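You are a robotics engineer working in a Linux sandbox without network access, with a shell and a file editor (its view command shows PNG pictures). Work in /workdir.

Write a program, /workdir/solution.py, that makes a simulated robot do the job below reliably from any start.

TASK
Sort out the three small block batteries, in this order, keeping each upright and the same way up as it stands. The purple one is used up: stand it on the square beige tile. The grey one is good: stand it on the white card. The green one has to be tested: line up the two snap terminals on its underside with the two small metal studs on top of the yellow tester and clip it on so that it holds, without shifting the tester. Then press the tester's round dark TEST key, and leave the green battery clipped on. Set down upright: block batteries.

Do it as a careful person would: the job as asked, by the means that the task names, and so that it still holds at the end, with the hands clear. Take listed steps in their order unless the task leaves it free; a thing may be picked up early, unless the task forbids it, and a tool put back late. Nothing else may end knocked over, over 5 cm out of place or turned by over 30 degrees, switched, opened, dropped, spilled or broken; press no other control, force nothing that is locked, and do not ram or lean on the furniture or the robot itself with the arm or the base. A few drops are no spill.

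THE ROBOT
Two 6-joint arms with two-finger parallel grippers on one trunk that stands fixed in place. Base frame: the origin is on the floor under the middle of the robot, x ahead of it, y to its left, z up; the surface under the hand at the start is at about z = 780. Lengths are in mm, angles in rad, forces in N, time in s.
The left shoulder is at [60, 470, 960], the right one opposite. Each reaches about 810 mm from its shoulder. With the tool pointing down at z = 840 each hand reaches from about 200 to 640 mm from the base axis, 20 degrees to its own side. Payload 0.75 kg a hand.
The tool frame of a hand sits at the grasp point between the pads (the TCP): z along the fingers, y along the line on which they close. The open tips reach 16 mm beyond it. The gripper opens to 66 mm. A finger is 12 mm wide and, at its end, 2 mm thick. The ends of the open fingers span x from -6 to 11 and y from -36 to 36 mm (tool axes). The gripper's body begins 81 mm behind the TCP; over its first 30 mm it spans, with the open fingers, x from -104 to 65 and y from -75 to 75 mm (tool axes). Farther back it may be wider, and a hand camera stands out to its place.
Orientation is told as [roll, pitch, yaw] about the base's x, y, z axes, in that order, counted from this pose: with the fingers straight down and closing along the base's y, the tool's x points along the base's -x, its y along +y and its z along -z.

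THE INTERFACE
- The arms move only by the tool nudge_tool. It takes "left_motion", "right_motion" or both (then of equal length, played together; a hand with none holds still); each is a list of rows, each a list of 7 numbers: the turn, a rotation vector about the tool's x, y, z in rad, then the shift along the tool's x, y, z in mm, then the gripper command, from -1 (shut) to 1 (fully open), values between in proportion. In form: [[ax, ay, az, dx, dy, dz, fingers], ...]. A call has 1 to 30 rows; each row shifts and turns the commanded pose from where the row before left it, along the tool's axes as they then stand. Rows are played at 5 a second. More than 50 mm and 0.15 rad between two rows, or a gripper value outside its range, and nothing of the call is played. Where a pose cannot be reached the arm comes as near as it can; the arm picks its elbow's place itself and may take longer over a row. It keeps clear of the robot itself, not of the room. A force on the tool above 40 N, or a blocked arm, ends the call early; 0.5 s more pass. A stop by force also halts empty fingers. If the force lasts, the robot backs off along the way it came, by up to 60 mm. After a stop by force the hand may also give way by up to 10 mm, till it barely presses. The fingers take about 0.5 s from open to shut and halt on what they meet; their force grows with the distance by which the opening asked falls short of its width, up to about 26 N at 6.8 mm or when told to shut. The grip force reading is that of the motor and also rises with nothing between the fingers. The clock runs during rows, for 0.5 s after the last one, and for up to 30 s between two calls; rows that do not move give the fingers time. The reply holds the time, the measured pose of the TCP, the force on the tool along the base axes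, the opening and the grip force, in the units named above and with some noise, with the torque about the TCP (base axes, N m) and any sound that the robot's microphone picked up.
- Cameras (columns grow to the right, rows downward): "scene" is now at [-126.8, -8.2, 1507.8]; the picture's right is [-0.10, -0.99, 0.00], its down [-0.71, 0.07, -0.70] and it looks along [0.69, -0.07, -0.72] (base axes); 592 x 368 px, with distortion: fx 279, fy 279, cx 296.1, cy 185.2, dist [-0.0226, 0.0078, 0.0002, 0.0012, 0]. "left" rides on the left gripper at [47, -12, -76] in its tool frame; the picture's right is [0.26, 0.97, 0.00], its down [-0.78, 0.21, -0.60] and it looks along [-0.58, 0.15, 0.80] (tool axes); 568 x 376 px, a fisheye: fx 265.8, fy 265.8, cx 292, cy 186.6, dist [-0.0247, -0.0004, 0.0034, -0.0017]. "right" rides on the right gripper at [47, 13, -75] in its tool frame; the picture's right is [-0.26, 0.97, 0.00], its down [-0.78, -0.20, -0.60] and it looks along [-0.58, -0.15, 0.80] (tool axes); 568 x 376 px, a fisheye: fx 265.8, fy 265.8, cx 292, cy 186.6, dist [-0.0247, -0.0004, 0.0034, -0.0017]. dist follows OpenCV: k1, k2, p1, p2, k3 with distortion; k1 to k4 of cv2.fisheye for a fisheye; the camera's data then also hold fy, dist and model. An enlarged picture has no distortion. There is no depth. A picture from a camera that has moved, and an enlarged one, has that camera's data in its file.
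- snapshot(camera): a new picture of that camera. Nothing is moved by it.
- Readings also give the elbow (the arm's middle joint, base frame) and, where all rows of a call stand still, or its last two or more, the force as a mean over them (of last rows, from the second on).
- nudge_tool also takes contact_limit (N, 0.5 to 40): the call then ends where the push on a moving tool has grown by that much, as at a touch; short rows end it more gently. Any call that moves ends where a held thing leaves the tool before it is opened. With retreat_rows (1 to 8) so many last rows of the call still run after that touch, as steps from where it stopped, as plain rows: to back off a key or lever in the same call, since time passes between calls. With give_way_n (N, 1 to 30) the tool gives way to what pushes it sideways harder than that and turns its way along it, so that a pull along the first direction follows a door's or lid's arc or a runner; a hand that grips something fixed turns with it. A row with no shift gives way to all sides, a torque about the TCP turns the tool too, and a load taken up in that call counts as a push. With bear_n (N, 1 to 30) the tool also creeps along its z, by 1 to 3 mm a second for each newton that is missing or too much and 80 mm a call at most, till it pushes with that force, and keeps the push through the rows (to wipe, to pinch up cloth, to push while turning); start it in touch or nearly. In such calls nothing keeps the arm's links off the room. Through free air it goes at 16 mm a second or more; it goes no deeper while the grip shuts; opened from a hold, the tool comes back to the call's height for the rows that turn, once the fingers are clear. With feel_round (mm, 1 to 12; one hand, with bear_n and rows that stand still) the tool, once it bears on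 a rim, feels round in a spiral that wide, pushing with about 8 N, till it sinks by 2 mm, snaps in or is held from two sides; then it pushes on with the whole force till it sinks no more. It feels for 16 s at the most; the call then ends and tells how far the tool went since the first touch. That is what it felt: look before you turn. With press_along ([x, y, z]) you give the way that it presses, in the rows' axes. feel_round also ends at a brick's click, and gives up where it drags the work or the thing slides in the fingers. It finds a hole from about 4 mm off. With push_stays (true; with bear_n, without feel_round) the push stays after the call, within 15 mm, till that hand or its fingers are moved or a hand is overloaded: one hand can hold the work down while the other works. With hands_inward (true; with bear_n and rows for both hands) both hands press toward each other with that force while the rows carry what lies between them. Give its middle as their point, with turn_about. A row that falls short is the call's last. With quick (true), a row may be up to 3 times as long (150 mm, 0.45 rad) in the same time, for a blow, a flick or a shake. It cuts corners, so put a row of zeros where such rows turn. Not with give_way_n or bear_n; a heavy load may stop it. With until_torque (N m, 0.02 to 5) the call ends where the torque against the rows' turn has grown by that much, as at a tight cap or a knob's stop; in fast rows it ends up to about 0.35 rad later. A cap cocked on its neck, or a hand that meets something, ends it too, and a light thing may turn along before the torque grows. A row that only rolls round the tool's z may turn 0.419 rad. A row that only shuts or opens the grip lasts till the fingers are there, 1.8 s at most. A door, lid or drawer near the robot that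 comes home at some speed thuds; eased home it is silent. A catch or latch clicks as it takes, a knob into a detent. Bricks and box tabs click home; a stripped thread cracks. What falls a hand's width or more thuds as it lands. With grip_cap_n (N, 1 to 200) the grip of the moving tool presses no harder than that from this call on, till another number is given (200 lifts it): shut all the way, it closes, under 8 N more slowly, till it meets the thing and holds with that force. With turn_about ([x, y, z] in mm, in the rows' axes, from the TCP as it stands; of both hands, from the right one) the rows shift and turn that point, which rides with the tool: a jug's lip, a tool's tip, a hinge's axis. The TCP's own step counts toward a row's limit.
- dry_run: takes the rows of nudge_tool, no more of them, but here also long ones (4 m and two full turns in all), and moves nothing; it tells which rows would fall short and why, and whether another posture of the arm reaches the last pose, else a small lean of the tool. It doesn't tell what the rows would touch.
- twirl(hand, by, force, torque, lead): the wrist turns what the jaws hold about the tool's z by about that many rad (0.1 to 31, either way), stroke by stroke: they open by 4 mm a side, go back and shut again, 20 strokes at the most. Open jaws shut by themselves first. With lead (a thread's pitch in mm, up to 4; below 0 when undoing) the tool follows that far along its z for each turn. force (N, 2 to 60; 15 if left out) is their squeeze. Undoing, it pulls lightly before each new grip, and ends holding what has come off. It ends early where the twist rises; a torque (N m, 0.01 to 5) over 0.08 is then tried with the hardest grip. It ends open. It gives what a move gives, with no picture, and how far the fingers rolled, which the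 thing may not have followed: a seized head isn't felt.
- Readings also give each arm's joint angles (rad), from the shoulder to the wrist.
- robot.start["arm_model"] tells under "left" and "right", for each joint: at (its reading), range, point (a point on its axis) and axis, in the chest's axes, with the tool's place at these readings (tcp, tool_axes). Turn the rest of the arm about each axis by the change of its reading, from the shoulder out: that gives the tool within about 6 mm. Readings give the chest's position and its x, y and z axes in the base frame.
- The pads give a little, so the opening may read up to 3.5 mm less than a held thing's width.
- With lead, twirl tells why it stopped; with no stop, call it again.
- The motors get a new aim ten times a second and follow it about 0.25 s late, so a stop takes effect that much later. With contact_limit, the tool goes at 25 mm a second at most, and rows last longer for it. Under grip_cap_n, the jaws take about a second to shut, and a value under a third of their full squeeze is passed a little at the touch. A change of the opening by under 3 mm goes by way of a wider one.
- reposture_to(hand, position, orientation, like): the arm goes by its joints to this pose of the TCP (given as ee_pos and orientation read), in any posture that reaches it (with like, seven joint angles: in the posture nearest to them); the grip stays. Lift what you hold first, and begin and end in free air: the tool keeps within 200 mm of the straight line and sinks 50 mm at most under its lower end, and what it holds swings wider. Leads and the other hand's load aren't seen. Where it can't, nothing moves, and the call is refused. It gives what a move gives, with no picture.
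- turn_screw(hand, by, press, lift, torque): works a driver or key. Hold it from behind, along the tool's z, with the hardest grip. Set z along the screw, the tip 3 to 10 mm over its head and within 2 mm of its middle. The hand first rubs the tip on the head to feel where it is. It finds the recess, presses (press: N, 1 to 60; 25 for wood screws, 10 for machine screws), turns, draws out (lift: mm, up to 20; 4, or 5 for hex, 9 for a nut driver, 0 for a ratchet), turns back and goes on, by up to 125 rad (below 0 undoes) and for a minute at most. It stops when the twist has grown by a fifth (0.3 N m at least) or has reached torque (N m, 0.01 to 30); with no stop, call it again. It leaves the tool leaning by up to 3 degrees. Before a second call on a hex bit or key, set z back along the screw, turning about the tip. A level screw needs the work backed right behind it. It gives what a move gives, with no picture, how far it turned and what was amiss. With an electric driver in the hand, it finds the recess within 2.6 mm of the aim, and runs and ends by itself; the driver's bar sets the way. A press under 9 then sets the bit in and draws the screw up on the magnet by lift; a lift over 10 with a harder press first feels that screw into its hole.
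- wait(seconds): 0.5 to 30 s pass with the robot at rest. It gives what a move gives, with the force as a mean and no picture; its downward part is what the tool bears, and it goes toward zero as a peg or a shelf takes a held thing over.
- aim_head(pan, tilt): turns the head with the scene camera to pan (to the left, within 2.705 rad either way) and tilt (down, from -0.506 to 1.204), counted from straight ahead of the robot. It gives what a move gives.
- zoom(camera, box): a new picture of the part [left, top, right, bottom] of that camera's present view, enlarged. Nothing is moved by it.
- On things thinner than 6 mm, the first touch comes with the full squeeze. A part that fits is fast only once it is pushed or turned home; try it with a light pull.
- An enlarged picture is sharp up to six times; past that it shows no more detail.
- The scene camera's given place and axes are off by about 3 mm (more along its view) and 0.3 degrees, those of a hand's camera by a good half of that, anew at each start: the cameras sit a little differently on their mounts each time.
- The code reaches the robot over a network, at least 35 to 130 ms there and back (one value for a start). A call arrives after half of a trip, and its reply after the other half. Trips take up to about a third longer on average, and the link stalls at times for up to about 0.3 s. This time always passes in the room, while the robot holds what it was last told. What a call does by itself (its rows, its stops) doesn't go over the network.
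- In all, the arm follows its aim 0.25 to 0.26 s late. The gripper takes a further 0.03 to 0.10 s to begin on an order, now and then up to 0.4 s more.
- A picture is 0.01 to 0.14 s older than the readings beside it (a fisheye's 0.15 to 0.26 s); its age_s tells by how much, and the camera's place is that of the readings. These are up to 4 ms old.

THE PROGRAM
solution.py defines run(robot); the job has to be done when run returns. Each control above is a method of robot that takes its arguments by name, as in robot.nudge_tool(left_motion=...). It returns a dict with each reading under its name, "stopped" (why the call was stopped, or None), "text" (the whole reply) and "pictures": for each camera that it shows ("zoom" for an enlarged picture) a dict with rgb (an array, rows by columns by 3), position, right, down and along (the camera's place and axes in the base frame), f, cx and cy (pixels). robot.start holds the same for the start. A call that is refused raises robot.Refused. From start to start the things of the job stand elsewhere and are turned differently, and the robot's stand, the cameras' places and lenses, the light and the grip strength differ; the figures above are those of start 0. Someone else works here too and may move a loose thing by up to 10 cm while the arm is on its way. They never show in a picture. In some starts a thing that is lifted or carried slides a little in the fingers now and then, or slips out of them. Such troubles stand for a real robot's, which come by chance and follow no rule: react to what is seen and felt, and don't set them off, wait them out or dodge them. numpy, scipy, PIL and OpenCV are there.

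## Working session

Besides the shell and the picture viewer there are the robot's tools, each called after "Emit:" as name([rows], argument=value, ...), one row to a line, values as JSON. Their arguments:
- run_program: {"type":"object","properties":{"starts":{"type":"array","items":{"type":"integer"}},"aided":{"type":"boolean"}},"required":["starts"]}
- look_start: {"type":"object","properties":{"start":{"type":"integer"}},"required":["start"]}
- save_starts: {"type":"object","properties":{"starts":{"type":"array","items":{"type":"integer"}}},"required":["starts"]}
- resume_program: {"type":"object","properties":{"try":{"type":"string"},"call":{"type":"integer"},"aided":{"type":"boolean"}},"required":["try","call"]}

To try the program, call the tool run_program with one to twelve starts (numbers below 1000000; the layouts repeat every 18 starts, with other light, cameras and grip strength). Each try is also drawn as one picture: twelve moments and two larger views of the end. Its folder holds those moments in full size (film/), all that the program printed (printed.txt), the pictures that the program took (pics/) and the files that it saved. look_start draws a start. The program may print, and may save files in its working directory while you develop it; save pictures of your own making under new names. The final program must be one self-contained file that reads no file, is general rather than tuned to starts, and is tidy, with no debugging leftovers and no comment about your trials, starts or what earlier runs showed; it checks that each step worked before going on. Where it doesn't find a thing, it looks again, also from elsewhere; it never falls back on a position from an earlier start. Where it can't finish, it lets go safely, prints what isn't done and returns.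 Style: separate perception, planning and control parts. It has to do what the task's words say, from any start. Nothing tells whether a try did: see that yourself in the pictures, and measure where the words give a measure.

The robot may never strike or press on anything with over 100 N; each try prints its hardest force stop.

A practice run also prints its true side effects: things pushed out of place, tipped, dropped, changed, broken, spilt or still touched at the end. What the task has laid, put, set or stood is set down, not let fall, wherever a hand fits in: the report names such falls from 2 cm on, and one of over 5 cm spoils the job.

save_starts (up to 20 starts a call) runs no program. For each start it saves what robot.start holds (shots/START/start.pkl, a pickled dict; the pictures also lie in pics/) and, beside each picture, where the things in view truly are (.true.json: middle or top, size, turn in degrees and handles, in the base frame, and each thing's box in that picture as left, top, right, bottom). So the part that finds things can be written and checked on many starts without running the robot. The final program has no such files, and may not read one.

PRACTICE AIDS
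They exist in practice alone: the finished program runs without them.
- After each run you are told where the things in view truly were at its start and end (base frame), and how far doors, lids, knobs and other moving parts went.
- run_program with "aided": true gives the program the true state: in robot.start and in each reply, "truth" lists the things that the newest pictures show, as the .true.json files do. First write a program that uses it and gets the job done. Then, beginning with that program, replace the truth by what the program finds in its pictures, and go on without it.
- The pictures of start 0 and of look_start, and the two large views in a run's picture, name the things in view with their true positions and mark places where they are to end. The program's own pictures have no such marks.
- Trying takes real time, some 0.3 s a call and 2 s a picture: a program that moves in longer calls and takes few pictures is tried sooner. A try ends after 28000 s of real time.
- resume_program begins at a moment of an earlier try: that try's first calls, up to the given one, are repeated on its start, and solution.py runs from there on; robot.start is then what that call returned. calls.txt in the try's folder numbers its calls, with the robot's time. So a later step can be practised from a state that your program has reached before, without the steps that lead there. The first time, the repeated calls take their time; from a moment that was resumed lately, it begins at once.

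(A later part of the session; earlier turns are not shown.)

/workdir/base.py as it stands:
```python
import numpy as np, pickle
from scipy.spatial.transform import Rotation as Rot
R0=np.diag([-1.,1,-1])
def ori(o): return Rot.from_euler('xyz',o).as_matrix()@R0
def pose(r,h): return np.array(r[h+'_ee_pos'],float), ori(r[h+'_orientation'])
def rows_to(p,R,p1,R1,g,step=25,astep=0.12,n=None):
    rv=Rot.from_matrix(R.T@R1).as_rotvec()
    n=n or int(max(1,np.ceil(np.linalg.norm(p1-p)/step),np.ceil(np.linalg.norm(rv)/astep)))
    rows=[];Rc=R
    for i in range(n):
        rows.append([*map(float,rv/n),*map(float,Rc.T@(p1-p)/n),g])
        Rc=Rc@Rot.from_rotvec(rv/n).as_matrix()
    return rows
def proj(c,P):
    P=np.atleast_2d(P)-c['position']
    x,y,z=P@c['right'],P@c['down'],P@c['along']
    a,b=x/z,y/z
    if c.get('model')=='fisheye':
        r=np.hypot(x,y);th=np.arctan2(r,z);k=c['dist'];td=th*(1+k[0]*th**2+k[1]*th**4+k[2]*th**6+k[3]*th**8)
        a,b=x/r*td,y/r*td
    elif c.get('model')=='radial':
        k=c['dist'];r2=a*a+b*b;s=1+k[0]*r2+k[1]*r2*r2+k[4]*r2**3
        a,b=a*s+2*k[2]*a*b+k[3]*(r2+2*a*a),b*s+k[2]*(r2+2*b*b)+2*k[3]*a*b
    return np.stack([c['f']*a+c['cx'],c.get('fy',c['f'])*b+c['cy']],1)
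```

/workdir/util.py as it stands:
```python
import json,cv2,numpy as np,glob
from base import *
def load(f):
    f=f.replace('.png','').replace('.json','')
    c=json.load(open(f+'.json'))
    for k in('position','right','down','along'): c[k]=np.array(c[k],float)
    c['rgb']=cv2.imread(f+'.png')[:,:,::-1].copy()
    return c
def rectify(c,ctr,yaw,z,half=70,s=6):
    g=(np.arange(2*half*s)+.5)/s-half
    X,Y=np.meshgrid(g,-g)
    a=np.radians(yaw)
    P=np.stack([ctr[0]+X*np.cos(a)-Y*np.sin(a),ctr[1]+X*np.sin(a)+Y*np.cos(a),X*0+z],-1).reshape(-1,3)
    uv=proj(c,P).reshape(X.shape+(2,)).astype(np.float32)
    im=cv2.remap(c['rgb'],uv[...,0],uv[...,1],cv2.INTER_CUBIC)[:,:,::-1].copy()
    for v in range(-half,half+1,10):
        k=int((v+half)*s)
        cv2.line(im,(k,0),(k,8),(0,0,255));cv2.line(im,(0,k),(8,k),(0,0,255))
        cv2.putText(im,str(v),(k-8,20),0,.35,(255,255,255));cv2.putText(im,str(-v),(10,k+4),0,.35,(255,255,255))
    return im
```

View /workdir/pics/m.png

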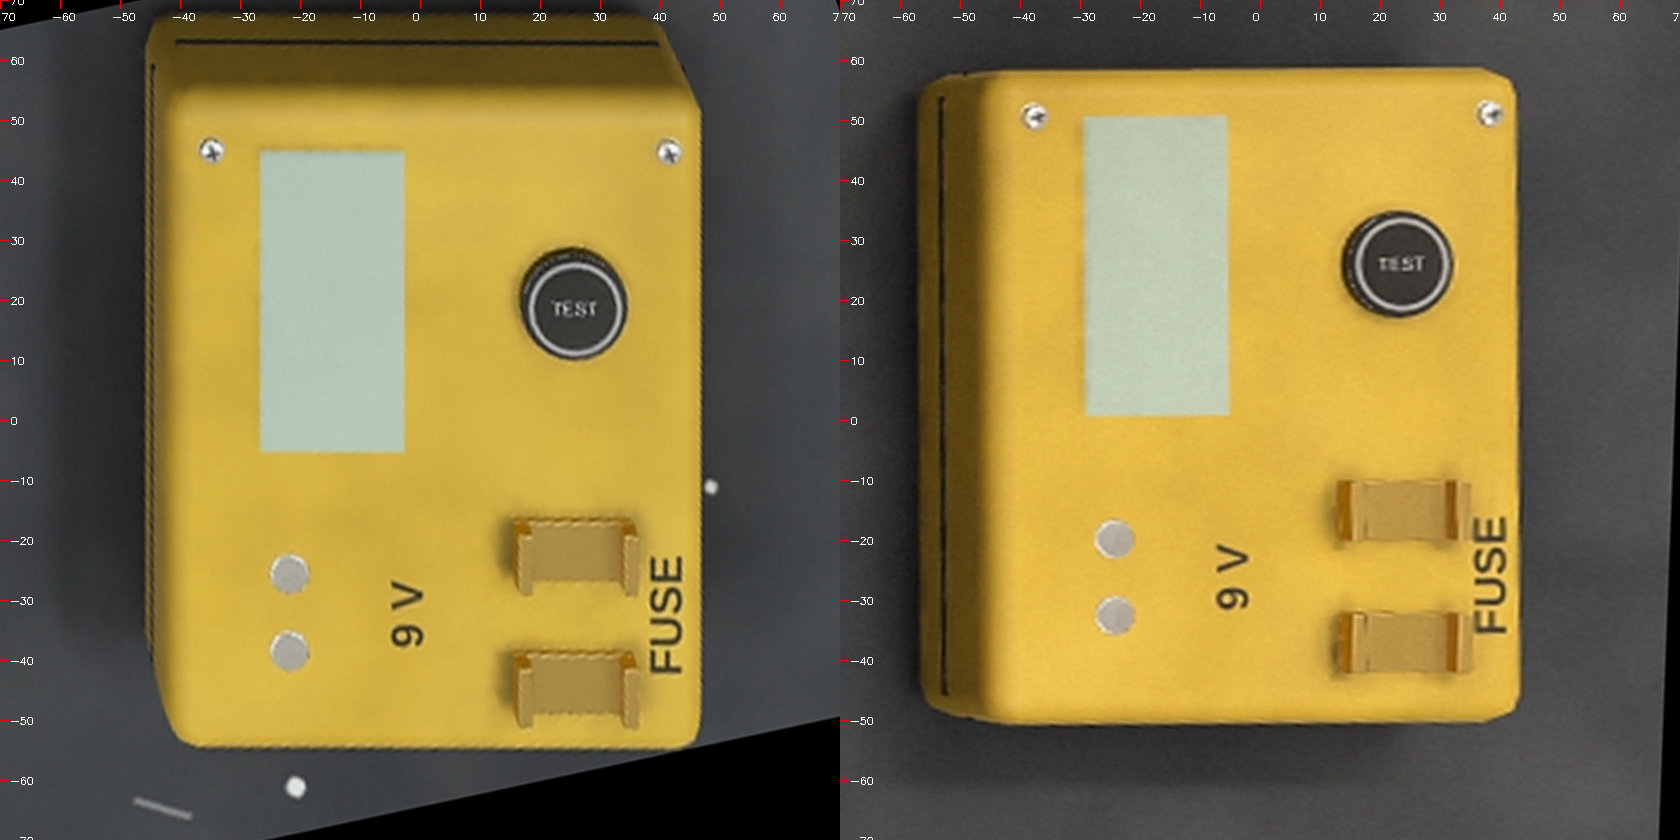

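```bash
cd /workdir; cat > reach.py <<'E'
import json,numpy as np
SL=np.array([60,470]);SR=np.array([60,-470])
for s in range(18):
    T={t['name']:t for t in json.load(open(f'shots/{s}/pics/000_scene.true.json'))['things']}
    t=T['fuse and battery tester'];a=np.radians(t['yaw']);R=np.array([[np.cos(a),-np.sin(a)],[np.sin(a),np.cos(a)]])
    st=t['centre'][:2]+R@[-25,-30];k=t['centre'][:2]+R@[22,22]
    d=lambda p,S:int(np.linalg.norm(np.array(p[:2])-S))
    g=T['green block battery']['centre'];y=T['grey block battery']['centre'];p=T['purple block battery']['centre']
    az=np.degrees(np.arctan2(*(st-SR)[::-1]))
    print(s,'studs R',d(st,SR),'L',d(st,SL),'az',int(az),'yaw-az',int((t['yaw']-az+90)%180-90),'| key R',d(k,SR),'L',d(k,SL),'| green R',d(g,SR),'L',d(g,SL),'| grey',d(y,SR),'card',d(T['job card']['centre'],SR),'| purple',d(p,SL),'tile',d(T['ceramic tile']['centre'],SL),'| g-grey',d(g,np.array(y[:2])),'g-tester',d(g,np.array(t['centre'][:2])),'p-tester',d(p,np.array(t['centre'][:2])))
E
python3 reach.py
```

```text
0 studs R 588 L 640 az 47 yaw-az 24 | key R 613 L 571 | green R 506 L 746 | grey 450 card 342 | purple 424 tile 362 | g-grey 62 g-tester 160 p-tester 289
1 studs R 612 L 583 az 52 yaw-az -69 | key R 548 L 577 | green R 502 L 677 | grey 421 card 323 | purple 399 tile 372 | g-grey 89 g-tester 107 p-tester 196
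2 studs R 542 L 514 az 63 yaw-az -55 | key R 612 L 485 | green R 467 L 720 | grey 334 card 237 | purple 457 tile 274 | g-grey 133 g-tester 226 p-tester 167
3 studs R 501 L 526 az 65 yaw-az -50 | key R 571 L 484 | green R 467 L 720 | grey 347 card 254 | purple 452 tile 373 | g-grey 182 g-tester 221 p-tester 153
4 studs R 567 L 622 az 50 yaw-az -86 | key R 624 L 653 | green R 546 L 774 | grey 451 card 330 | purple 587 tile 441 | g-grey 96 g-tester 143 p-tester 125
5 studs R 595 L 782 az 33 yaw-az 7 | key R 638 L 730 | green R 519 L 815 | grey 459 card 322 | purple 571 tile 434 | g-grey 71 g-tester 119 p-tester 217
6 studs R 451 L 696 az 45 yaw-az -33 | key R 519 L 661 | green R 477 L 788 | grey 439 card 299 | purple 513 tile 410 | g-grey 138 g-tester 114 p-tester 180
7 studs R 556 L 634 az 49 yaw-az -81 | key R 616 L 660 | green R 519 L 815 | grey 566 card 408 | purple 521 tile 465 | g-grey 46 g-tester 179 p-tester 126
8 studs R 530 L 692 az 43 yaw-az 59 | key R 513 L 631 | green R 519 L 815 | grey 456 card 368 | purple 591 tile 450 | g-grey 94 g-tester 157 p-tester 143
9 studs R 540 L 627 az 50 yaw-az 79 | key R 585 L 670 | green R 477 L 788 | grey 386 card 234 | purple 580 tile 441 | g-grey 173 g-tester 156 p-tester 158
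10 studs R 544 L 653 az 47 yaw-az 3 | key R 590 L 590 | green R 436 L 764 | grey 413 card 325 | purple 470 tile 351 | g-grey 132 g-tester 179 p-tester 159
11 studs R 525 L 612 az 52 yaw-az 20 | key R 555 L 542 | green R 506 L 746 | grey 488 card 328 | purple 465 tile 394 | g-grey 56 g-tester 173 p-tester 200
12 studs R 577 L 580 az 54 yaw-az 31 | key R 593 L 511 | green R 506 L 746 | grey 422 card 317 | purple 453 tile 326 | g-grey 101 g-tester 205 p-tester 212
13 studs R 513 L 604 az 54 yaw-az 12 | key R 483 L 674 | green R 477 L 788 | grey 540 card 405 | purple 561 tile 389 | g-grey 64 g-tester 145 p-tester 239
14 studs R 574 L 626 az 49 yaw-az 72 | key R 613 L 678 | green R 506 L 746 | grey 484 card 435 | purple 514 tile 428 | g-grey 39 g-tester 122 p-tester 140
15 studs R 529 L 713 az 41 yaw-az 52 | key R 520 L 647 | green R 477 L 788 | grey 376 card 324 | purple 611 tile 446 | g-grey 104 g-tester 115 p-tester 171
16 studs R 543 L 696 az 42 yaw-az -6 | key R 598 L 645 | green R 506 L 746 | grey 478 card 342 | purple 486 tile 433 | g-grey 135 g-tester 98 p-tester 187
17 studs R 602 L 583 az 53 yaw-az 40 | key R 604 L 651 | green R 538 L 704 | grey 443 card 368 | purple 482 tile 412 | g-grey 103 g-tester 99 p-tester 260
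```

```bash
cd /workdir; cat > fing.py <<'E'
from util import *
# finger model overlay, tool frame; y measured outward from the pad
V=np.array([[-6,0,16],[6,0,16],[-6,2,16],[6,2,16],[-22,0,-55],[22,0,-55],[-26,20,-32],[26,20,-32],[-24,22,-60],[24,22,-60]],float)
def camtool(h):
    s=1 if h=='right' else -1
    return dict(position=np.array([47,12.6*s,-75.5]),right=np.array([-.2588*s,.9659,0]),down=np.array([-.777,-.208*s,-.595]),along=np.array([-.575,-.154*s,.804]))
out=[]
for n,gap in(('041',66),('044',40),('053',0)):
    c=load(f'runs/003_start0/pics/{n}_right');c.update(camtool('right'))
    im=cv2.resize((255*(c['rgb'][:,:,::-1]/255.)**.6).astype(np.uint8),None,fx=1.5,fy=1.5,interpolation=cv2.INTER_CUBIC)
    for sg in(1,-1):
        P=V*[1,sg,1]+[0,sg*gap/2,0]
        for i in range(len(P)):
            for j in range(i):
                if (i,j) in[(1,0),(3,1),(2,0),(3,2),(4,0),(5,1),(6,2),(7,3),(8,6),(9,7),(7,6),(5,4)]:
                    uv=proj(c,np.linspace(P[i],P[j],20))*1.5
                    cv2.polylines(im,[uv.astype(np.int32)],False,(0,0,255) if sg>0 else (255,0,0),1)
    out.append(im)
cv2.imwrite('pics/m.png',np.hstack(out[:2]))
E
python3 fing.py
```

```text
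(no output)
```

View /workdir/pics/m.png

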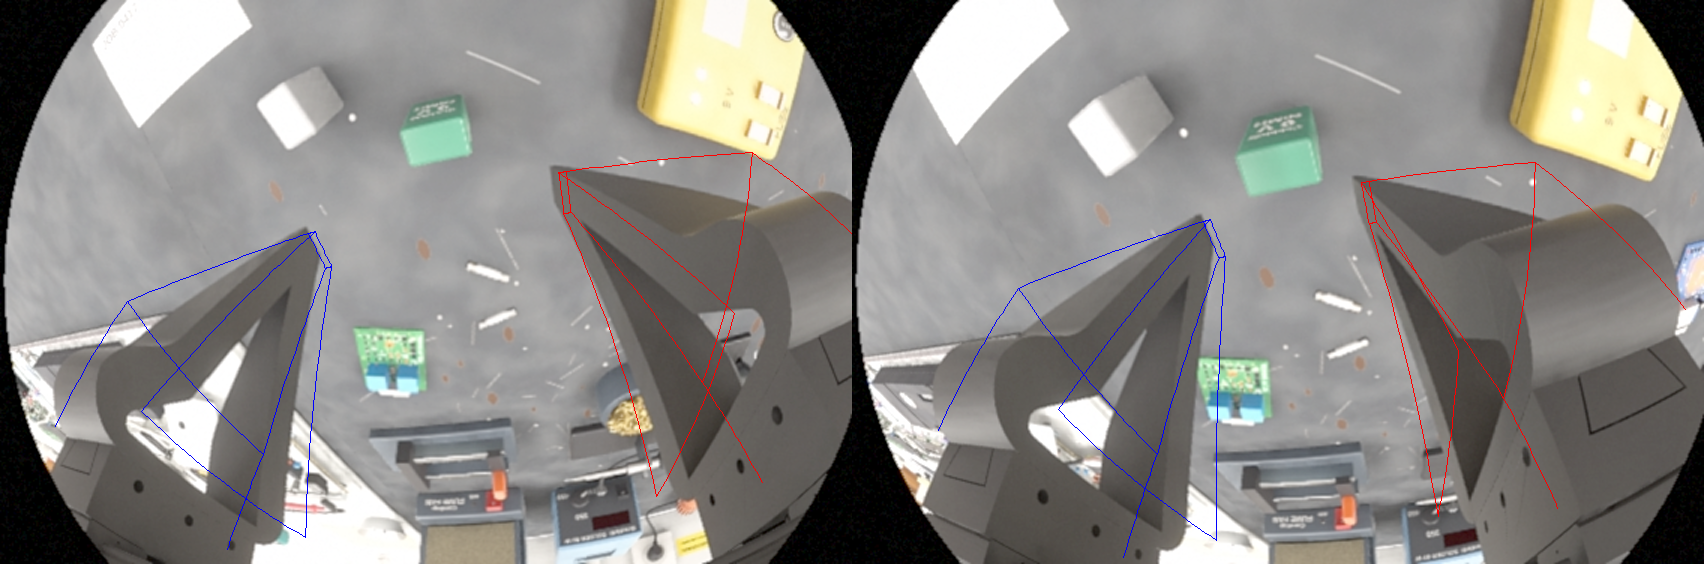

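```bash
mkdir -p /workdir/src; cd /workdir; cat > src/a_geom.py <<'E'
"""Sorts three block batteries: purple onto the tile, grey onto the card, green onto the tester, then TEST.

Parts: geometry, perception (pictures to poses), planning (poses to grasps and ways),
control (the arms), and the job that strings them together.
Lengths are in mm and angles in rad; a pose is a 4 x 4 matrix.
"""
from dataclasses import dataclass, field

import cv2
import numpy as np
from scipy.spatial.transform import Rotation

# ======================================================================================
# Geometry
# ======================================================================================

UP = np.array([0.0, 0.0, 1.0])
TOOL_DOWN = np.diag([-1.0, 1.0, -1.0])


def make_pose(rotation=None, position=(0.0, 0.0, 0.0)):
    pose = np.eye(4)
    if rotation is not None:
        pose[:3, :3] = rotation
    pose[:3, 3] = position
    return pose


def turn(vector):
    return Rotation.from_rotvec(vector).as_matrix()


def turn_between(start, end):
    """The rotation vector, in base axes, from one pose's axes to another's."""
    return Rotation.from_matrix(end[:3, :3] @ start[:3, :3].T).as_rotvec()


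def difference(start, end):
    return np.r_[end[:3, 3] - start[:3, 3], turn_between(start, end)]


def displaced(pose, step):
    """The pose shifted by step[:3] and turned about its own origin by step[3:], in base axes."""
    return make_pose(turn(step[3:]) @ pose[:3, :3], pose[:3, 3] + step[:3])


def shifted(pose, shift):
    return make_pose(pose[:3, :3], pose[:3, 3] + shift)


def transform(pose, points):
    return np.asarray(points, float) @ pose[:3, :3].T + pose[:3, 3]


def inverse(pose):
    return make_pose(pose[:3, :3].T, -pose[:3, :3].T @ pose[:3, 3])


def level_pose(position, yaw):
    return make_pose(turn(UP * yaw), position)


def yaw_of(pose):
    return float(np.arctan2(pose[1, 0], pose[0, 0]))


def tilt_of(pose):
    return float(np.arccos(np.clip(pose[2, 2], -1.0, 1.0)))


def wrap(angle, period=2 * np.pi):
    return (angle + period / 2) % period - period / 2


def tool_pose(position, orientation):
    return make_pose(Rotation.from_euler("xyz", orientation).as_matrix() @ TOOL_DOWN, position)


def tool_angles(pose):
    return Rotation.from_matrix(pose[:3, :3] @ TOOL_DOWN).as_euler("xyz")


def flat_distance(a, b):
    return float(np.hypot(a[0] - b[0], a[1] - b[1]))


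def unit(vectors):
    return vectors / np.maximum(np.linalg.norm(vectors, axis=-1, keepdims=True), 1e-9)

E
cat > src/b_picture.py <<'E'

# ======================================================================================
# Perception: cameras
# ======================================================================================


class Picture:
    """A picture with its camera's model and the camera's pose as the robot tells it."""

    def __init__(self, data):
        self.rgb = np.asarray(data["rgb"], np.float32)
        self.height, self.width = self.rgb.shape[:2]
        axes = np.array([data["right"], data["down"], data["along"]], float).T
        self.camera = make_pose(Rotation.from_matrix(axes).as_matrix(), data["position"])
        self.focal = np.array([data["f"], data.get("fy", data["f"])], float)
        self.centre = np.array([data["cx"], data["cy"]], float)
        self.model = data.get("model")
        self.dist = data.get("dist")
        self.hidden = np.zeros((self.height, self.width), np.uint8)

    @property
    def eye(self):
        return self.camera[:3, 3]

    def _distort(self, plane):
        squared = (plane ** 2).sum(-1, keepdims=True)
        if self.model == "fisheye":
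            radius = np.sqrt(squared) + 1e-9
            angle = np.arctan(radius)
            bent = angle * (1 + sum(k * angle ** (2 * i + 2) for i, k in enumerate(self.dist)))
            return plane * bent / radius
        if self.model == "radial":
            k1, k2, p1, p2, k3 = self.dist
            a, b = plane[..., :1], plane[..., 1:]
            skew = np.concatenate([2 * p1 * a * b + p2 * (squared + 2 * a * a),
                                   2 * p2 * a * b + p1 * (squared + 2 * b * b)], -1)
            return plane * (1 + k1 * squared + k2 * squared ** 2 + k3 * squared ** 3) + skew
        return plane

    def project(self, points):
        local = (np.asarray(points, float) - self.eye) @ self.camera[:3, :3]
        return self._distort(local[..., :2] / np.maximum(local[..., 2:], 1.0)) * self.focal + self.centre

    def ray(self, pixels):
        wanted = (np.asarray(pixels, float) - self.centre) / self.focal
        plane = wanted.copy()
        for _ in range(25 if self.model else 0):
            plane += wanted - self._distort(plane)
        return unit(np.concatenate([plane, np.ones_like(plane[..., :1])], -1)) @ self.camera[:3, :3].T

    def at_height(self, pixels, height):
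        rays = self.ray(pixels)
        return self.eye + rays * (height - self.eye[2]) / rays[..., 2:]

    def pixels_per_mm(self, point):
        sideways = self.camera[:3, 0]
        return float(np.linalg.norm(self.project(point + sideways) - self.project(point)))

    def shows(self, pixels, margin=2):
        inside = ((pixels[..., 0] >= margin) & (pixels[..., 0] <= self.width - 1 - margin)
                  & (pixels[..., 1] >= margin) & (pixels[..., 1] <= self.height - 1 - margin))
        columns = np.clip(pixels[..., 0], 0, self.width - 1).astype(int)
        rows = np.clip(pixels[..., 1], 0, self.height - 1).astype(int)
        return inside & (self.hidden[rows, columns] == 0)

    def silhouette(self, points):
        """The mask of the convex hull of these points."""
        mask = np.zeros((self.height, self.width), np.uint8)
        pixels = np.clip(self.project(points), -20000, 20000)
        cv2.fillConvexPoly(mask, cv2.convexHull(np.round(pixels).astype(np.int32)), 1)
        return mask

    def hide(self, points):
        self.hidden |= self.silhouette(points)

    def box_round(self, points, margin=0.0):
        pixels = self.project(points)
        low = np.maximum(pixels.min(0) - margin, 0)
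        high = np.minimum(pixels.max(0) + margin, [self.width, self.height])
        return [float(v) for v in (*low, *high)]


def sample(image, pixels):
    pixels = pixels.astype(np.float32)
    return cv2.remap(image, pixels[..., 0], pixels[..., 1], cv2.INTER_LINEAR, borderMode=cv2.BORDER_REPLICATE)

E
cat > src/k_kin.py <<'E'

# ======================================================================================
# Planning: the arm's kinematics
# ======================================================================================

MOVING_JOINTS = [0, 1, 3, 4, 5, 6]


class Kinematics:
    def __init__(self, model, chest):
        self.zero = np.array(model["at"])[MOVING_JOINTS]
        self.limits = np.array(model["range"])[MOVING_JOINTS]
        self.points = transform(chest, np.array(model["point"])[MOVING_JOINTS])
        self.axes = unit(np.array(model["axis"])[MOVING_JOINTS]) @ chest[:3, :3].T
        self.tool = chest @ make_pose(Rotation.from_matrix(np.array(model["tool_axes"]).T).as_matrix(), model["tcp"])
        self.shoulder, elbow, wrist = self.points[[1, 2, 4]]
        self.stretch = np.linalg.norm(elbow - self.shoulder) + np.linalg.norm(wrist - elbow)
        self.wrist_in_tool = transform(inverse(self.tool), wrist)

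    def forward(self, joints):
        """The tool's pose and the Jacobian (shift, then turn, in base axes)."""
        chain, axes, points = np.eye(4), [], []
        for axis, point, change in zip(self.axes, self.points, joints - self.zero):
            axes.append(chain[:3, :3] @ axis)
            points.append(transform(chain, point))
            rotation = turn(axis * change)
            chain = chain @ make_pose(rotation, point - rotation @ point)
        pose = chain @ self.tool
        return pose, np.vstack([np.cross(axes, pose[:3, 3] - np.array(points)).T, np.array(axes).T])

    def solve(self, pose, joints):
        """The joint angles near these that give the pose."""
        joints = np.array(joints, float)
        for _ in range(30):
            reached, jacobian = self.forward(joints)
            step = np.linalg.lstsq(jacobian, difference(reached, pose), rcond=None)[0]
            joints += step * min(1.0, 0.3 / max(np.abs(step).max(), 1e-9))
            if np.abs(step).max() < 1e-6:
                break
        return joints

    def spare_reach(self, pose):
        return float(self.stretch - np.linalg.norm(transform(pose, self.wrist_in_tool) - self.shoulder))

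    def bearing(self, position):
        return float(np.arctan2(position[1] - self.shoulder[1], position[0] - self.shoulder[0]))

    def angles(self, pose):
        """Roll, pitch and yaw, the yaw counted so that the wrist does not pass its stop."""
        angles = tool_angles(pose)
        bearing = self.bearing(pose[:3, 3])
        angles[2] = bearing + wrap(angles[2] - bearing)
        return angles

    def within_reach(self, pose, spare=6.0):
        lack = spare - self.spare_reach(pose)
        if lack <= 0:
            return pose
        return shifted(pose, lack * unit(self.shoulder - transform(pose, self.wrist_in_tool)))

    def line(self, start, end, step, turn_step=0.12):
        """Poses along the straight way, the first one step from the start."""
        first, last = self.angles(start), self.angles(end)
        shift = end[:3, 3] - start[:3, 3]
        count = int(max(1, np.ceil(np.linalg.norm(shift) / step), np.ceil(np.linalg.norm(last - first) / turn_step)))
        return [self.within_reach(tool_pose(start[:3, 3] + shift * k / count, first + (last - first) * k / count))
                for k in range(1, count + 1)]

E
cat > src/dev_collect.py <<'E'
import pickle
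class A0:
    def __init__(s,robot,h,log):
        s.robot,s.h,s.log=robot,h,log;r=robot.start
        s.K=Kinematics(r['arm_model'][h],make_pose(np.array(r['chest axes']).T,r['chest position']))
        s.cmd=tool_pose(r[h+'_ee_pos'],r[h+'_orientation']);s.g=1.0
    def go(s,T,g=None,tag='go',step=35):
        if g is not None: s.g=g
        ps=s.K.line(s.cmd,T,step);rows=[]
        for P in ps:
            d=inverse(s.cmd)@P;rows.append([*map(float,Rotation.from_matrix(d[:3,:3]).as_rotvec()),*map(float,d[:3,3]),s.g]);s.cmd=P
        for i in range(0,len(rows),30): r=s.robot.nudge_tool(**{s.h+'_motion':rows[i:i+30]})
        if r['stopped']: print('STOP',r['stopped'])
        s.rec(tag,r);return r
    def rec(s,tag,r,**kw):
        s.log.append(dict(tag=tag,h=s.h,cmd=s.cmd.copy(),**{k:v for k,v in r.items() if k not in('pictures','text','truth')},**kw))
    def wait(s,t=0.5):
        r=s.robot.wait(seconds=t);s.rec('wait',r);return r
def run(robot):
    st=robot.start;T={t['name']:t for t in st['truth']};log=[];pics=[]
    arms={h:A0(robot,h,log) for h in('left','right')}
    def park(h):
        a=arms[h];sg=1 if h=='left' else -1
        a.go(tool_pose([a.cmd[0,3],a.cmd[1,3],max(a.cmd[2,3],960)],a.K.angles(a.cmd)*[0,0,1]))
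        a.go(tool_pose([330,600*sg,1000],[0,0,0]),1.0)
    def keep(tag,r,name,**kw):
        d=dict(r['pictures'][name]);d['rgb']=cv2.imencode('.png',d['rgb'])[1];pics.append(dict(tag=tag,pic=d,**kw));return Picture(r['pictures'][name])
    park('left');park('right')
    robot.aim_head(pan=-0.12,tilt=0.92)
    sc=keep('scene',robot.snapshot(camera='scene'),'scene')
    for y in(230,-70,-370):
        P=np.array([[x,y+dy,z] for x in(230,600) for dy in(-170,170) for z in(780,826)])
        keep('survey',robot.zoom(camera='scene',box=sc.box_round(P)),'zoom')
    cube=np.array([[i,j,k] for i in(-1,1) for j in(-1,1) for k in(-1,1)],float)
    rng=np.random.default_rng(int(abs(st['left_ee_pos'][0]*10)))
    for n in('purple block battery','grey block battery','green block battery','fuse and battery tester'):
        c=np.array(T[n]['centre']);keep('close',robot.zoom(camera='scene',box=sc.box_round(c+cube*([45,45,25] if 'block' in n else [65,65,15]))),'zoom',name=n)
    for n,h in(('purple block battery','left'),('grey block battery','right'),('green block battery','right'),('fuse and battery tester','right')):
        a=arms[h];c=np.array(T[n]['centre']);yaw=np.radians(T[n]['yaw'])
        if 'tester' in n: c=transform(level_pose(c,yaw),[-25,-30,33])
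        b=a.K.bearing(c);hd=b+wrap(yaw-b,np.pi/2);lean=0.35 if(n[:4]in('gree','fuse') or flat_distance(c,a.K.shoulder)>540) else 0
        G=tool_pose(c+[0,0,13],[0,-lean,hd])
        a.go(shifted(G,UP*90),0.4)
        for up in((45,) if 'block' in n else (30,5)):
            a.go(shifted(G,UP*up));r=a.wait(1.0)
            rd=tool_pose(r[h+'_ee_pos'],r[h+'_orientation'])
            p=keep('hand',robot.snapshot(camera=h),h,name=n,read=rd,gap=r[h+'_finger_gap'],h=h,q=r[h+'_joint angles'])
            box=p.box_round(c+cube*[30,30,28]) if 'block' in n else p.box_round(transform(level_pose(np.array(T[n]['centre']),yaw),cube*[45,55,12]))
            keep('handzoom',robot.zoom(camera=h,box=box),'zoom',name=n,read=rd,gap=r[h+'_finger_gap'],h=h,q=r[h+'_joint angles'])
        if 'tester' in n:
            B=shifted(G,UP*20)
            for i in range(20):
                a.go(displaced(B,np.r_[rng.uniform(-12,12,3),rng.uniform(-.04,.04,3)]),tag='rnd');a.wait(0.5)
        a.go(shifted(G,UP*90))
        if h=='left': park(h)
    pickle.dump(dict(log=log,pics=pics,truth=T,model=st['arm_model']),open('data.pkl','wb'))
E
cat src/a_geom.py src/b_picture.py src/k_kin.py src/dev_collect.py > solution.py
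```

```text
(no output)
```

Emit:
run_program(starts=[1,4,7,14], aided=true)

```text
start 1: the program crashed; ended at 9 s after 10 calls; force stops 0; side effects: none; picture: runs/005_start1/film.png
truly, at the start (base frame, mm): purple block battery middle [340.0, 185.0, 803.0], turned -52.0 degrees; ceramic tile middle [391.0, 300.0, 784.0], turned -42.0 degrees; grey block battery middle [328.0, -145.0, 803.0], turned 67.0 degrees; job card middle [304.0, -257.0, 780.0], turned -130.0 degrees; fuse and battery tester middle [397.0, -3.0, 795.0], turned 163.0 degrees; test key middle [370.0, -18.0, 806.0], slid to -0.0 (shut 0.0, open 2.0); green block battery middle [410.0, -110.0, 803.0], turned 180.0 degrees; spare 2 A fuse middle [510.0, -105.0, 783.0], turned 144.0 degrees; sleeved earth link middle [551.0, 113.0, 783.0], turned -161.0 degrees; spare heat sink middle [530.0, 310.0, 791.0], turned -90.0 degrees; spare 5 A fuse middle [550.0, -105.0, 783.0], turned -160.0 degrees; tuner board middle [570.0, 196.0, 786.0], turned 180.0 degrees; relay board middle [580.0, -190.0, 788.0], turned 166.0 degrees; thermal paste tin middle [515.0, 395.0, 789.0], turned 180.0 degrees; solder reel middle [644.0, 90.0, 813.0], turned 180.0 degrees
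truly, at the end (base frame, mm): purple block battery middle [340.0, 185.0, 803.0], turned -52.0 degrees; ceramic tile middle [391.0, 300.0, 784.0], turned -42.0 degrees; grey block battery middle [328.0, -145.0, 803.0], turned 67.0 degrees; job card middle [304.0, -257.0, 780.0], turned -130.0 degrees; fuse and battery tester middle [397.0, -3.0, 795.0], turned 163.0 degrees; test key middle [370.0, -18.0, 806.0], slid to -0.0 (shut 0.0, open 2.0); bass speaker box middle [560.0, -588.0, 814.0], turned 180.0 degrees; paste spreader middle [550.0, 480.0, 784.0], turned 156.0 degrees; button board middle [580.0, 680.0, 786.0], turned -163.0 degrees; thermal paste tin middle [515.0, 395.0, 789.0], turned 180.0 degrees; cord cover plate middle [622.0, -417.0, 818.0], turned 164.0 degrees; flux brush middle [355.0, -940.0, 786.0], turned 180.0 degrees; spare heat sink middle [530.0, 310.0, 791.0], turned -90.0 degrees; backlight strip middle [655.0, 430.0, 787.0], turned 180.0 degrees; ink pad middle [640.0, 780.0, 785.0], turned -167.0 degrees; mains connector middle [653.0, -368.0, 808.0], turned 180.0 degrees
truly, parts that move: test key slides from 0 (shut) to 2 (open) mm: -0 at the start, -0 to -0 on the way, -0 at the end
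Traceback (most recent call last):
  File "solution.py", line 280, in run
    c=np.array(T[n]['centre']);keep('close',robot.zoom(camera='scene',box=sc.box_round(c+cube*([45,45,25] if 'block' in n else [65,65,15]))),'zoom',name=n)
                               ~~~~^^^^^^^^^^^^^^^^^^^^^^^^^^^^^^^^^^^^^^^^^^^^^^^^^^^^^^^^^^^^^^^^^^^^^^^^^^^^^^^^^^^^^^^^^^^^^^^^^^^^^^^^^^^^^^^^^^^^^^^^
TypeError: run.<locals>.keep() got multiple values for argument 'name'

start 4: the program crashed; ended at 9 s after 10 calls; force stops 0; side effects: none; picture: runs/005_start4/film.png
truly, at the start (base frame, mm): purple block battery middle [509.0, 91.0, 803.0], turned -70.0 degrees; ceramic tile middle [467.0, 300.0, 784.0], turned 39.0 degrees; grey block battery middle [441.0, -228.0, 803.0], turned -83.0 degrees; job card middle [377.0, -375.0, 780.0], turned -114.0 degrees; fuse and battery tester middle [462.0, -25.0, 795.0], turned -36.0 degrees; test key middle [493.0, -20.0, 806.0], slid to -0.0 (shut 0.0, open 2.0); green block battery middle [510.0, -160.0, 803.0], turned -180.0 degrees; relay board middle [680.0, -240.0, 788.0], turned 166.0 degrees; cord cover plate middle [722.0, -466.0, 818.0], turned 164.0 degrees; mains connector middle [754.0, -418.0, 808.0], turned 180.0 degrees; spare heat sink middle [630.0, 260.0, 791.0], turned -90.0 degrees; sleeved earth link middle [651.0, 63.0, 783.0], turned -161.0 degrees; bass speaker box middle [660.0, -638.0, 814.0], turned 180.0 degrees; tuner board middle [670.0, 146.0, 786.0], turned -180.0 degrees; board holder jaw middle [820.0, -178.0, 822.0], slid to -0.0 (shut 0.0, open 22.0); board holder middle [820.0, -230.0, 800.0], turned -180.0 degrees
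truly, at the end (base frame, mm): purple block battery middle [509.0, 91.0, 803.0], turned -70.0 degrees; ceramic tile middle [467.0, 300.0, 784.0], turned 39.0 degrees; grey block battery middle [441.0, -228.0, 803.0], turned -83.0 degrees; job card middle [377.0, -375.0, 780.0], turned -114.0 degrees; fuse and battery tester middle [462.0, -25.0, 795.0], turned -36.0 degrees; bass speaker box middle [660.0, -638.0, 814.0], turned 180.0 degrees; button board middle [680.0, 630.0, 786.0], turned -163.0 degrees; paste spreader middle [650.0, 430.0, 784.0], turned 156.0 degrees; thermal paste tin middle [615.0, 345.0, 789.0], turned -180.0 degrees; cord cover plate middle [722.0, -466.0, 818.0], turned 164.0 degrees
truly, parts that move: test key slides from 0 (shut) to 2 (open) mm: -0 at the start, -0 to -0 on the way, -0 at the end; board holder jaw slides from 0 (shut) to 22 (open) mm: -0 at the start, -0 to -0 on the way, -0 at the end
Traceback (most recent call last):
  File "solution.py", line 280, in run
    c=np.array(T[n]['centre']);keep('close',robot.zoom(camera='scene',box=sc.box_round(c+cube*([45,45,25] if 'block' in n else [65,65,15]))),'zoom',name=n)
                               ~~~~^^^^^^^^^^^^^^^^^^^^^^^^^^^^^^^^^^^^^^^^^^^^^^^^^^^^^^^^^^^^^^^^^^^^^^^^^^^^^^^^^^^^^^^^^^^^^^^^^^^^^^^^^^^^^^^^^^^^^^^^
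TypeError: run.<locals>.keep() got multiple values for argument 'name'

start 7: the program crashed; ended at 10 s after 10 calls; force stops 0; side effects: none; picture: runs/005_start7/film.png
truly, at the start (base frame, mm): purple block battery middle [397.0, 72.0, 803.0], turned 141.0 degrees; ceramic tile middle [468.0, 245.0, 784.0], turned 170.0 degrees; grey block battery middle [549.0, -184.0, 803.0], turned -116.0 degrees; job card middle [468.0, -457.0, 780.0], turned 123.0 degrees; fuse and battery tester middle [462.0, -37.0, 795.0], turned -32.0 degrees; test key middle [492.0, -30.0, 806.0], slid to -0.0 (shut 0.0, open 2.0); green block battery middle [510.0, -210.0, 803.0], turned 180.0 degrees; sleeved earth link middle [651.0, 13.0, 783.0], turned -161.0 degrees; spare heat sink middle [630.0, 210.0, 791.0], turned -90.0 degrees; tuner board middle [670.0, 96.0, 786.0], turned 180.0 degrees; thermal paste tin middle [615.0, 295.0, 789.0], turned 180.0 degrees; relay board middle [680.0, -290.0, 788.0], turned 166.0 degrees; solder reel middle [744.0, -10.0, 813.0], turned 180.0 degrees
truly, at the end (base frame, mm): purple block battery middle [397.0, 72.0, 803.0], turned 141.0 degrees; ceramic tile middle [468.0, 245.0, 784.0], turned 170.0 degrees; grey block battery middle [549.0, -184.0, 803.0], turned -116.0 degrees; job card middle [468.0, -457.0, 780.0], turned 123.0 degrees; fuse and battery tester middle [462.0, -37.0, 795.0], turned -32.0 degrees; test key middle [492.0, -30.0, 806.0], slid to -0.0 (shut 0.0, open 2.0); bass speaker box middle [660.0, -688.0, 814.0], turned 180.0 degrees; button board middle [680.0, 580.0, 786.0], turned -163.0 degrees; cord cover plate middle [722.0, -517.0, 818.0], turned 164.0 degrees
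truly, parts that move: test key slides from 0 (shut) to 2 (open) mm: -0 at the start, -0 to -0 on the way, -0 at the end
Traceback (most recent call last):
  File "solution.py", line 280, in run
    c=np.array(T[n]['centre']);keep('close',robot.zoom(camera='scene',box=sc.box_round(c+cube*([45,45,25] if 'block' in n else [65,65,15]))),'zoom',name=n)
                               ~~~~^^^^^^^^^^^^^^^^^^^^^^^^^^^^^^^^^^^^^^^^^^^^^^^^^^^^^^^^^^^^^^^^^^^^^^^^^^^^^^^^^^^^^^^^^^^^^^^^^^^^^^^^^^^^^^^^^^^^^^^^
TypeError: run.<locals>.keep() got multiple values for argument 'name'

start 14: the program crashed; ended at 10 s after 10 calls; force stops 0; side effects: none; picture: runs/005_start14/film.png
truly, at the start (base frame, mm): purple block battery middle [393.0, 78.0, 803.0], turned 19.0 degrees; ceramic tile middle [409.0, 221.0, 784.0], turned 55.0 degrees; grey block battery middle [462.0, -199.0, 803.0], turned 85.0 degrees; job card middle [454.0, -284.0, 780.0], turned 42.0 degrees; fuse and battery tester middle [472.0, -38.0, 795.0], turned -58.0 degrees; green block battery middle [460.0, -160.0, 803.0], turned 180.0 degrees; sleeved earth link middle [601.0, 63.0, 783.0], turned -161.0 degrees; spare 2 A fuse middle [560.0, -155.0, 783.0], turned 144.0 degrees; spare heat sink middle [580.0, 260.0, 791.0], turned -90.0 degrees; tuner board middle [620.0, 146.0, 786.0], turned 180.0 degrees; spare 5 A fuse middle [600.0, -155.0, 783.0], turned -160.0 degrees; relay board middle [630.0, -240.0, 788.0], turned 166.0 degrees; thermal paste tin middle [565.0, 345.0, 789.0], turned 180.0 degrees; solder reel middle [694.0, 40.0, 813.0], turned 180.0 degrees; cord cover plate middle [672.0, -467.0, 818.0], turned 164.0 degrees; brass wool pot middle [710.0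, -50.0, 800.0], turned 180.0 degrees
truly, at the end (base frame, mm): purple block battery middle [393.0, 78.0, 803.0], turned 19.0 degrees; ceramic tile middle [409.0, 221.0, 784.0], turned 55.0 degrees; grey block battery middle [462.0, -199.0, 803.0], turned 85.0 degrees; job card middle [454.0, -284.0, 780.0], turned 42.0 degrees; fuse and battery tester middle [472.0, -38.0, 795.0], turned -58.0 degrees; test key middle [502.0, -45.0, 806.0], slid to -0.0 (shut 0.0, open 2.0); bass speaker box middle [610.0, -638.0, 814.0], turned 180.0 degrees; button board middle [630.0, 630.0, 786.0], turned -163.0 degrees; paste spreader middle [600.0, 430.0, 784.0], turned 156.0 degrees; cord cover plate middle [672.0, -467.0, 818.0], turned 164.0 degrees; thermal paste tin middle [565.0, 345.0, 789.0], turned 180.0 degrees; ink pad middle [690.0, 730.0, 785.0], turned -167.0 degrees; flux brush middle [405.0, -990.0, 786.0], turned 180.0 degrees
truly, parts that move: test key slides from 0 (shut) to 2 (open) mm: -0 at the start, -0 to -0 on the way, -0 at the end
Traceback (most recent call last):
  File "solution.py", line 280, in run
    c=np.array(T[n]['centre']);keep('close',robot.zoom(camera='scene',box=sc.box_round(c+cube*([45,45,25] if 'block' in n else [65,65,15]))),'zoom',name=n)
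                               ~~~~^^^^^^^^^^^^^^^^^^^^^^^^^^^^^^^^^^^^^^^^^^^^^^^^^^^^^^^^^^^^^^^^^^^^^^^^^^^^^^^^^^^^^^^^^^^^^^^^^^^^^^^^^^^^^^^^^^^^^^^^
TypeError: run.<locals>.keep() got multiple values for argument 'name'
```

```bash
cd /workdir; sed -i "s/def keep(tag,r,name,\*\*kw)/def keep(tag,r,cam,**kw)/; s/r\['pictures'\]\[name\]/r['pictures'][cam]/g" src/dev_collect.py; cat src/a_geom.py src/b_picture.py src/k_kin.py src/dev_collect.py > solution.py
```

```text
(no output)
```

Emit:
run_program(starts=[1,4,7,14], aided=true)

```text
start 1: the program ran to its end; ended at 77 s after 83 calls; force stops 0; side effects: none; picture: runs/006_start1/film.png
truly, at the start (base frame, mm): purple block battery middle [340.0, 185.0, 803.0], turned -52.0 degrees; ceramic tile middle [391.0, 300.0, 784.0], turned -42.0 degrees; grey block battery middle [328.0, -145.0, 803.0], turned 67.0 degrees; job card middle [304.0, -257.0, 780.0], turned -130.0 degrees; fuse and battery tester middle [397.0, -3.0, 795.0], turned 163.0 degrees; test key middle [370.0, -18.0, 806.0], slid to -0.0 (shut 0.0, open 2.0); green block battery middle [410.0, -110.0, 803.0], turned 180.0 degrees; spare 2 A fuse middle [510.0, -105.0, 783.0], turned 144.0 degrees; sleeved earth link middle [551.0, 113.0, 783.0], turned -161.0 degrees; spare heat sink middle [530.0, 310.0, 791.0], turned -90.0 degrees; spare 5 A fuse middle [550.0, -105.0, 783.0], turned -160.0 degrees; tuner board middle [570.0, 196.0, 786.0], turned 180.0 degrees; relay board middle [580.0, -190.0, 788.0], turned 166.0 degrees; thermal paste tin middle [515.0, 395.0, 789.0], turned 180.0 degrees; solder reel middle [644.0, 90.0, 813.0], turned 180.0 degrees
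truly, at the end (base frame, mm): purple block battery middle [340.0, 185.0, 803.0], turned -52.0 degrees; ceramic tile middle [391.0, 300.0, 784.0], turned -42.0 degrees; grey block battery middle [328.0, -145.0, 803.0], turned 67.0 degrees; job card middle [304.0, -257.0, 780.0], turned -130.0 degrees; fuse and battery tester middle [397.0, -3.0, 795.0], turned 163.0 degrees; test key middle [370.0, -18.0, 806.0], slid to -0.0 (shut 0.0, open 2.0); green block battery middle [410.0, -110.0, 803.0], turned 180.0 degrees; spare 2 A fuse middle [510.0, -105.0, 783.0], turned 144.0 degrees; sleeved earth link middle [551.0, 113.0, 783.0], turned -161.0 degrees; spare 5 A fuse middle [550.0, -105.0, 783.0], turned -160.0 degrees; brass wool pot middle [660.0, 0.0, 800.0], turned 180.0 degrees; solder reel middle [644.0, 90.0, 813.0], turned 180.0 degrees; tuner board middle [570.0, 196.0, 786.0], turned 180.0 degrees; relay board middle [580.0, -190.0, 788.0], turned 166.0 degrees; spare heat sink middle [530.0, 310.0, 791.0], turned -90.0 degrees; board holder jaw middle [720.0, -129.0, 822.0], slid to -0.0 (shut 0.0, open 22.0)
truly, parts that move: test key slides from 0 (shut) to 2 (open) mm: -0 at the start, -0 to -0 on the way, -0 at the end; board holder jaw slides from 0 (shut) to 22 (open) mm: -0 at the start, -0 to -0 on the way, -0 at the end

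start 4: the program ran to its end; ended at 77 s after 83 calls; force stops 0; side effects: none; picture: runs/006_start4/film.png
truly, at the start (base frame, mm): purple block battery middle [509.0, 91.0, 803.0], turned -70.0 degrees; ceramic tile middle [467.0, 300.0, 784.0], turned 39.0 degrees; grey block battery middle [441.0, -228.0, 803.0], turned -83.0 degrees; job card middle [377.0, -375.0, 780.0], turned -114.0 degrees; fuse and battery tester middle [462.0, -25.0, 795.0], turned -36.0 degrees; test key middle [493.0, -20.0, 806.0], slid to -0.0 (shut 0.0, open 2.0); green block battery middle [510.0, -160.0, 803.0], turned -180.0 degrees; relay board middle [680.0, -240.0, 788.0], turned 166.0 degrees; cord cover plate middle [722.0, -466.0, 818.0], turned 164.0 degrees; mains connector middle [754.0, -418.0, 808.0], turned 180.0 degrees; spare heat sink middle [630.0, 260.0, 791.0], turned -90.0 degrees; sleeved earth link middle [651.0, 63.0, 783.0], turned -161.0 degrees; bass speaker box middle [660.0, -638.0, 814.0], turned 180.0 degrees; tuner board middle [670.0, 146.0, 786.0], turned -180.0 degrees; board holder jaw middle [820.0, -178.0, 822.0], slid to -0.0 (shut 0.0, open 22.0); board holder middle [820.0, -230.0, 800.0], turned -180.0 degrees
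truly, at the end (base frame, mm): purple block battery middle [509.0, 91.0, 803.0], turned -70.0 degrees; ceramic tile middle [467.0, 300.0, 784.0], turned 39.0 degrees; grey block battery middle [441.0, -228.0, 803.0], turned -83.0 degrees; job card middle [377.0, -375.0, 780.0], turned -114.0 degrees; fuse and battery tester middle [462.0, -25.0, 795.0], turned -36.0 degrees; test key middle [493.0, -20.0, 806.0], slid to -0.0 (shut 0.0, open 2.0); green block battery middle [510.0, -160.0, 803.0], turned -180.0 degrees; spare 2 A fuse middle [610.0, -155.0, 783.0], turned 144.0 degrees; sleeved earth link middle [651.0, 63.0, 783.0], turned -161.0 degrees; spare 5 A fuse middle [650.0, -155.0, 783.0], turned -160.0 degrees; tuner board middle [670.0, 146.0, 786.0], turned -180.0 degrees; brass wool pot middle [760.0, -50.0, 800.0], turned -180.0 degrees; relay board middle [680.0, -240.0, 788.0], turned 166.0 degrees; solder reel middle [744.0, 40.0, 813.0], turned -180.0 degrees; spare heat sink middle [630.0, 260.0, 791.0], turned -90.0 degrees; button board middle [680.0, 630.0, 786.0], turned -163.0 degrees
truly, parts that move: test key slides from 0 (shut) to 2 (open) mm: -0 at the start, -0 to -0 on the way, -0 at the end; board holder jaw slides from 0 (shut) to 22 (open) mm: -0 at the start, -0 to -0 on the way, -0 at the end

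start 7: the program ran to its end; ended at 82 s after 83 calls; force stops 0; side effects: none; picture: runs/006_start7/film.png
truly, at the start (base frame, mm): purple block battery middle [397.0, 72.0, 803.0], turned 141.0 degrees; ceramic tile middle [468.0, 245.0, 784.0], turned 170.0 degrees; grey block battery middle [549.0, -184.0, 803.0], turned -116.0 degrees; job card middle [468.0, -457.0, 780.0], turned 123.0 degrees; fuse and battery tester middle [462.0, -37.0, 795.0], turned -32.0 degrees; test key middle [492.0, -30.0, 806.0], slid to -0.0 (shut 0.0, open 2.0); green block battery middle [510.0, -210.0, 803.0], turned 180.0 degrees; sleeved earth link middle [651.0, 13.0, 783.0], turned -161.0 degrees; spare heat sink middle [630.0, 210.0, 791.0], turned -90.0 degrees; tuner board middle [670.0, 96.0, 786.0], turned 180.0 degrees; thermal paste tin middle [615.0, 295.0, 789.0], turned 180.0 degrees; relay board middle [680.0, -290.0, 788.0], turned 166.0 degrees; solder reel middle [744.0, -10.0, 813.0], turned 180.0 degrees
truly, at the end (base frame, mm): purple block battery middle [397.0, 72.0, 803.0], turned 141.0 degrees; ceramic tile middle [468.0, 245.0, 784.0], turned 170.0 degrees; grey block battery middle [549.0, -184.0, 803.0], turned -116.0 degrees; job card middle [468.0, -457.0, 780.0], turned 123.0 degrees; fuse and battery tester middle [462.0, -37.0, 795.0], turned -32.0 degrees; test key middle [492.0, -30.0, 806.0], slid to -0.0 (shut 0.0, open 2.0); green block battery middle [510.0, -210.0, 803.0], turned 180.0 degrees; sleeved earth link middle [651.0, 13.0, 783.0], turned -161.0 degrees; spare 2 A fuse middle [610.0, -205.0, 783.0], turned 144.0 degrees; spare 5 A fuse middle [650.0, -205.0, 783.0], turned -160.0 degrees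; tuner board middle [670.0, 96.0, 786.0], turned 180.0 degrees; spare heat sink middle [630.0, 210.0, 791.0], turned -90.0 degrees; solder reel middle [744.0, -10.0, 813.0], turned 180.0 degrees; brass wool pot middle [760.0, -100.0, 800.0], turned 180.0 degrees; relay board middle [680.0, -290.0, 788.0], turned 166.0 degrees; thermal paste tin middle [615.0, 295.0, 789.0], turned 180.0 degrees
truly, parts that move: test key slides from 0 (shut) to 2 (open) mm: -0 at the start, -0 to -0 on the way, -0 at the end; board holder jaw slides from 0 (shut) to 22 (open) mm: -0 at the start, -0 to -0 on the way, -0 at the end

start 14: the program ran to its end; ended at 83 s after 83 calls; force stops 0; side effects: none; picture: runs/006_start14/film.png
truly, at the start (base frame, mm): purple block battery middle [393.0, 78.0, 803.0], turned 19.0 degrees; ceramic tile middle [409.0, 221.0, 784.0], turned 55.0 degrees; grey block battery middle [462.0, -199.0, 803.0], turned 85.0 degrees; job card middle [454.0, -284.0, 780.0], turned 42.0 degrees; fuse and battery tester middle [472.0, -38.0, 795.0], turned -58.0 degrees; green block battery middle [460.0, -160.0, 803.0], turned 180.0 degrees; sleeved earth link middle [601.0, 63.0, 783.0], turned -161.0 degrees; spare 2 A fuse middle [560.0, -155.0, 783.0], turned 144.0 degrees; spare heat sink middle [580.0, 260.0, 791.0], turned -90.0 degrees; tuner board middle [620.0, 146.0, 786.0], turned 180.0 degrees; spare 5 A fuse middle [600.0, -155.0, 783.0], turned -160.0 degrees; relay board middle [630.0, -240.0, 788.0], turned 166.0 degrees; thermal paste tin middle [565.0, 345.0, 789.0], turned 180.0 degrees; solder reel middle [694.0, 40.0, 813.0], turned 180.0 degrees; cord cover plate middle [672.0, -467.0, 818.0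], turned 164.0 degrees; brass wool pot middle [710.0, -50.0, 800.0], turned 180.0 degrees
truly, at the end (base frame, mm): purple block battery middle [393.0, 78.0, 803.0], turned 19.0 degrees; ceramic tile middle [409.0, 221.0, 784.0], turned 55.0 degrees; grey block battery middle [462.0, -199.0, 803.0], turned 85.0 degrees; job card middle [454.0, -284.0, 780.0], turned 42.0 degrees; fuse and battery tester middle [472.0, -38.0, 795.0], turned -58.0 degrees; test key middle [502.0, -45.0, 806.0], slid to -0.0 (shut 0.0, open 2.0); green block battery middle [460.0, -160.0, 803.0], turned 180.0 degrees; spare 2 A fuse middle [560.0, -155.0, 783.0], turned 144.0 degrees; sleeved earth link middle [601.0, 63.0, 783.0], turned -161.0 degrees; spare 5 A fuse middle [600.0, -155.0, 783.0], turned -160.0 degrees; tuner board middle [620.0, 146.0, 786.0], turned 180.0 degrees; brass wool pot middle [710.0, -50.0, 800.0], turned 180.0 degrees; solder reel middle [694.0, 40.0, 813.0], turned 180.0 degrees; relay board middle [630.0, -240.0, 788.0], turned 166.0 degrees; spare heat sink middle [580.0, 260.0, 791.0], turned -90.0 degrees; button board middle [630.0, 630.0, 786.0], turned -163.0 degrees
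truly, parts that move: test key slides from 0 (shut) to 2 (open) mm: -0 at the start, -0 to -0 on the way, -0 at the end; board holder jaw slides from 0 (shut) to 22 (open) mm: -0 at the start, -0 to -0 on the way, -0 at the end
```

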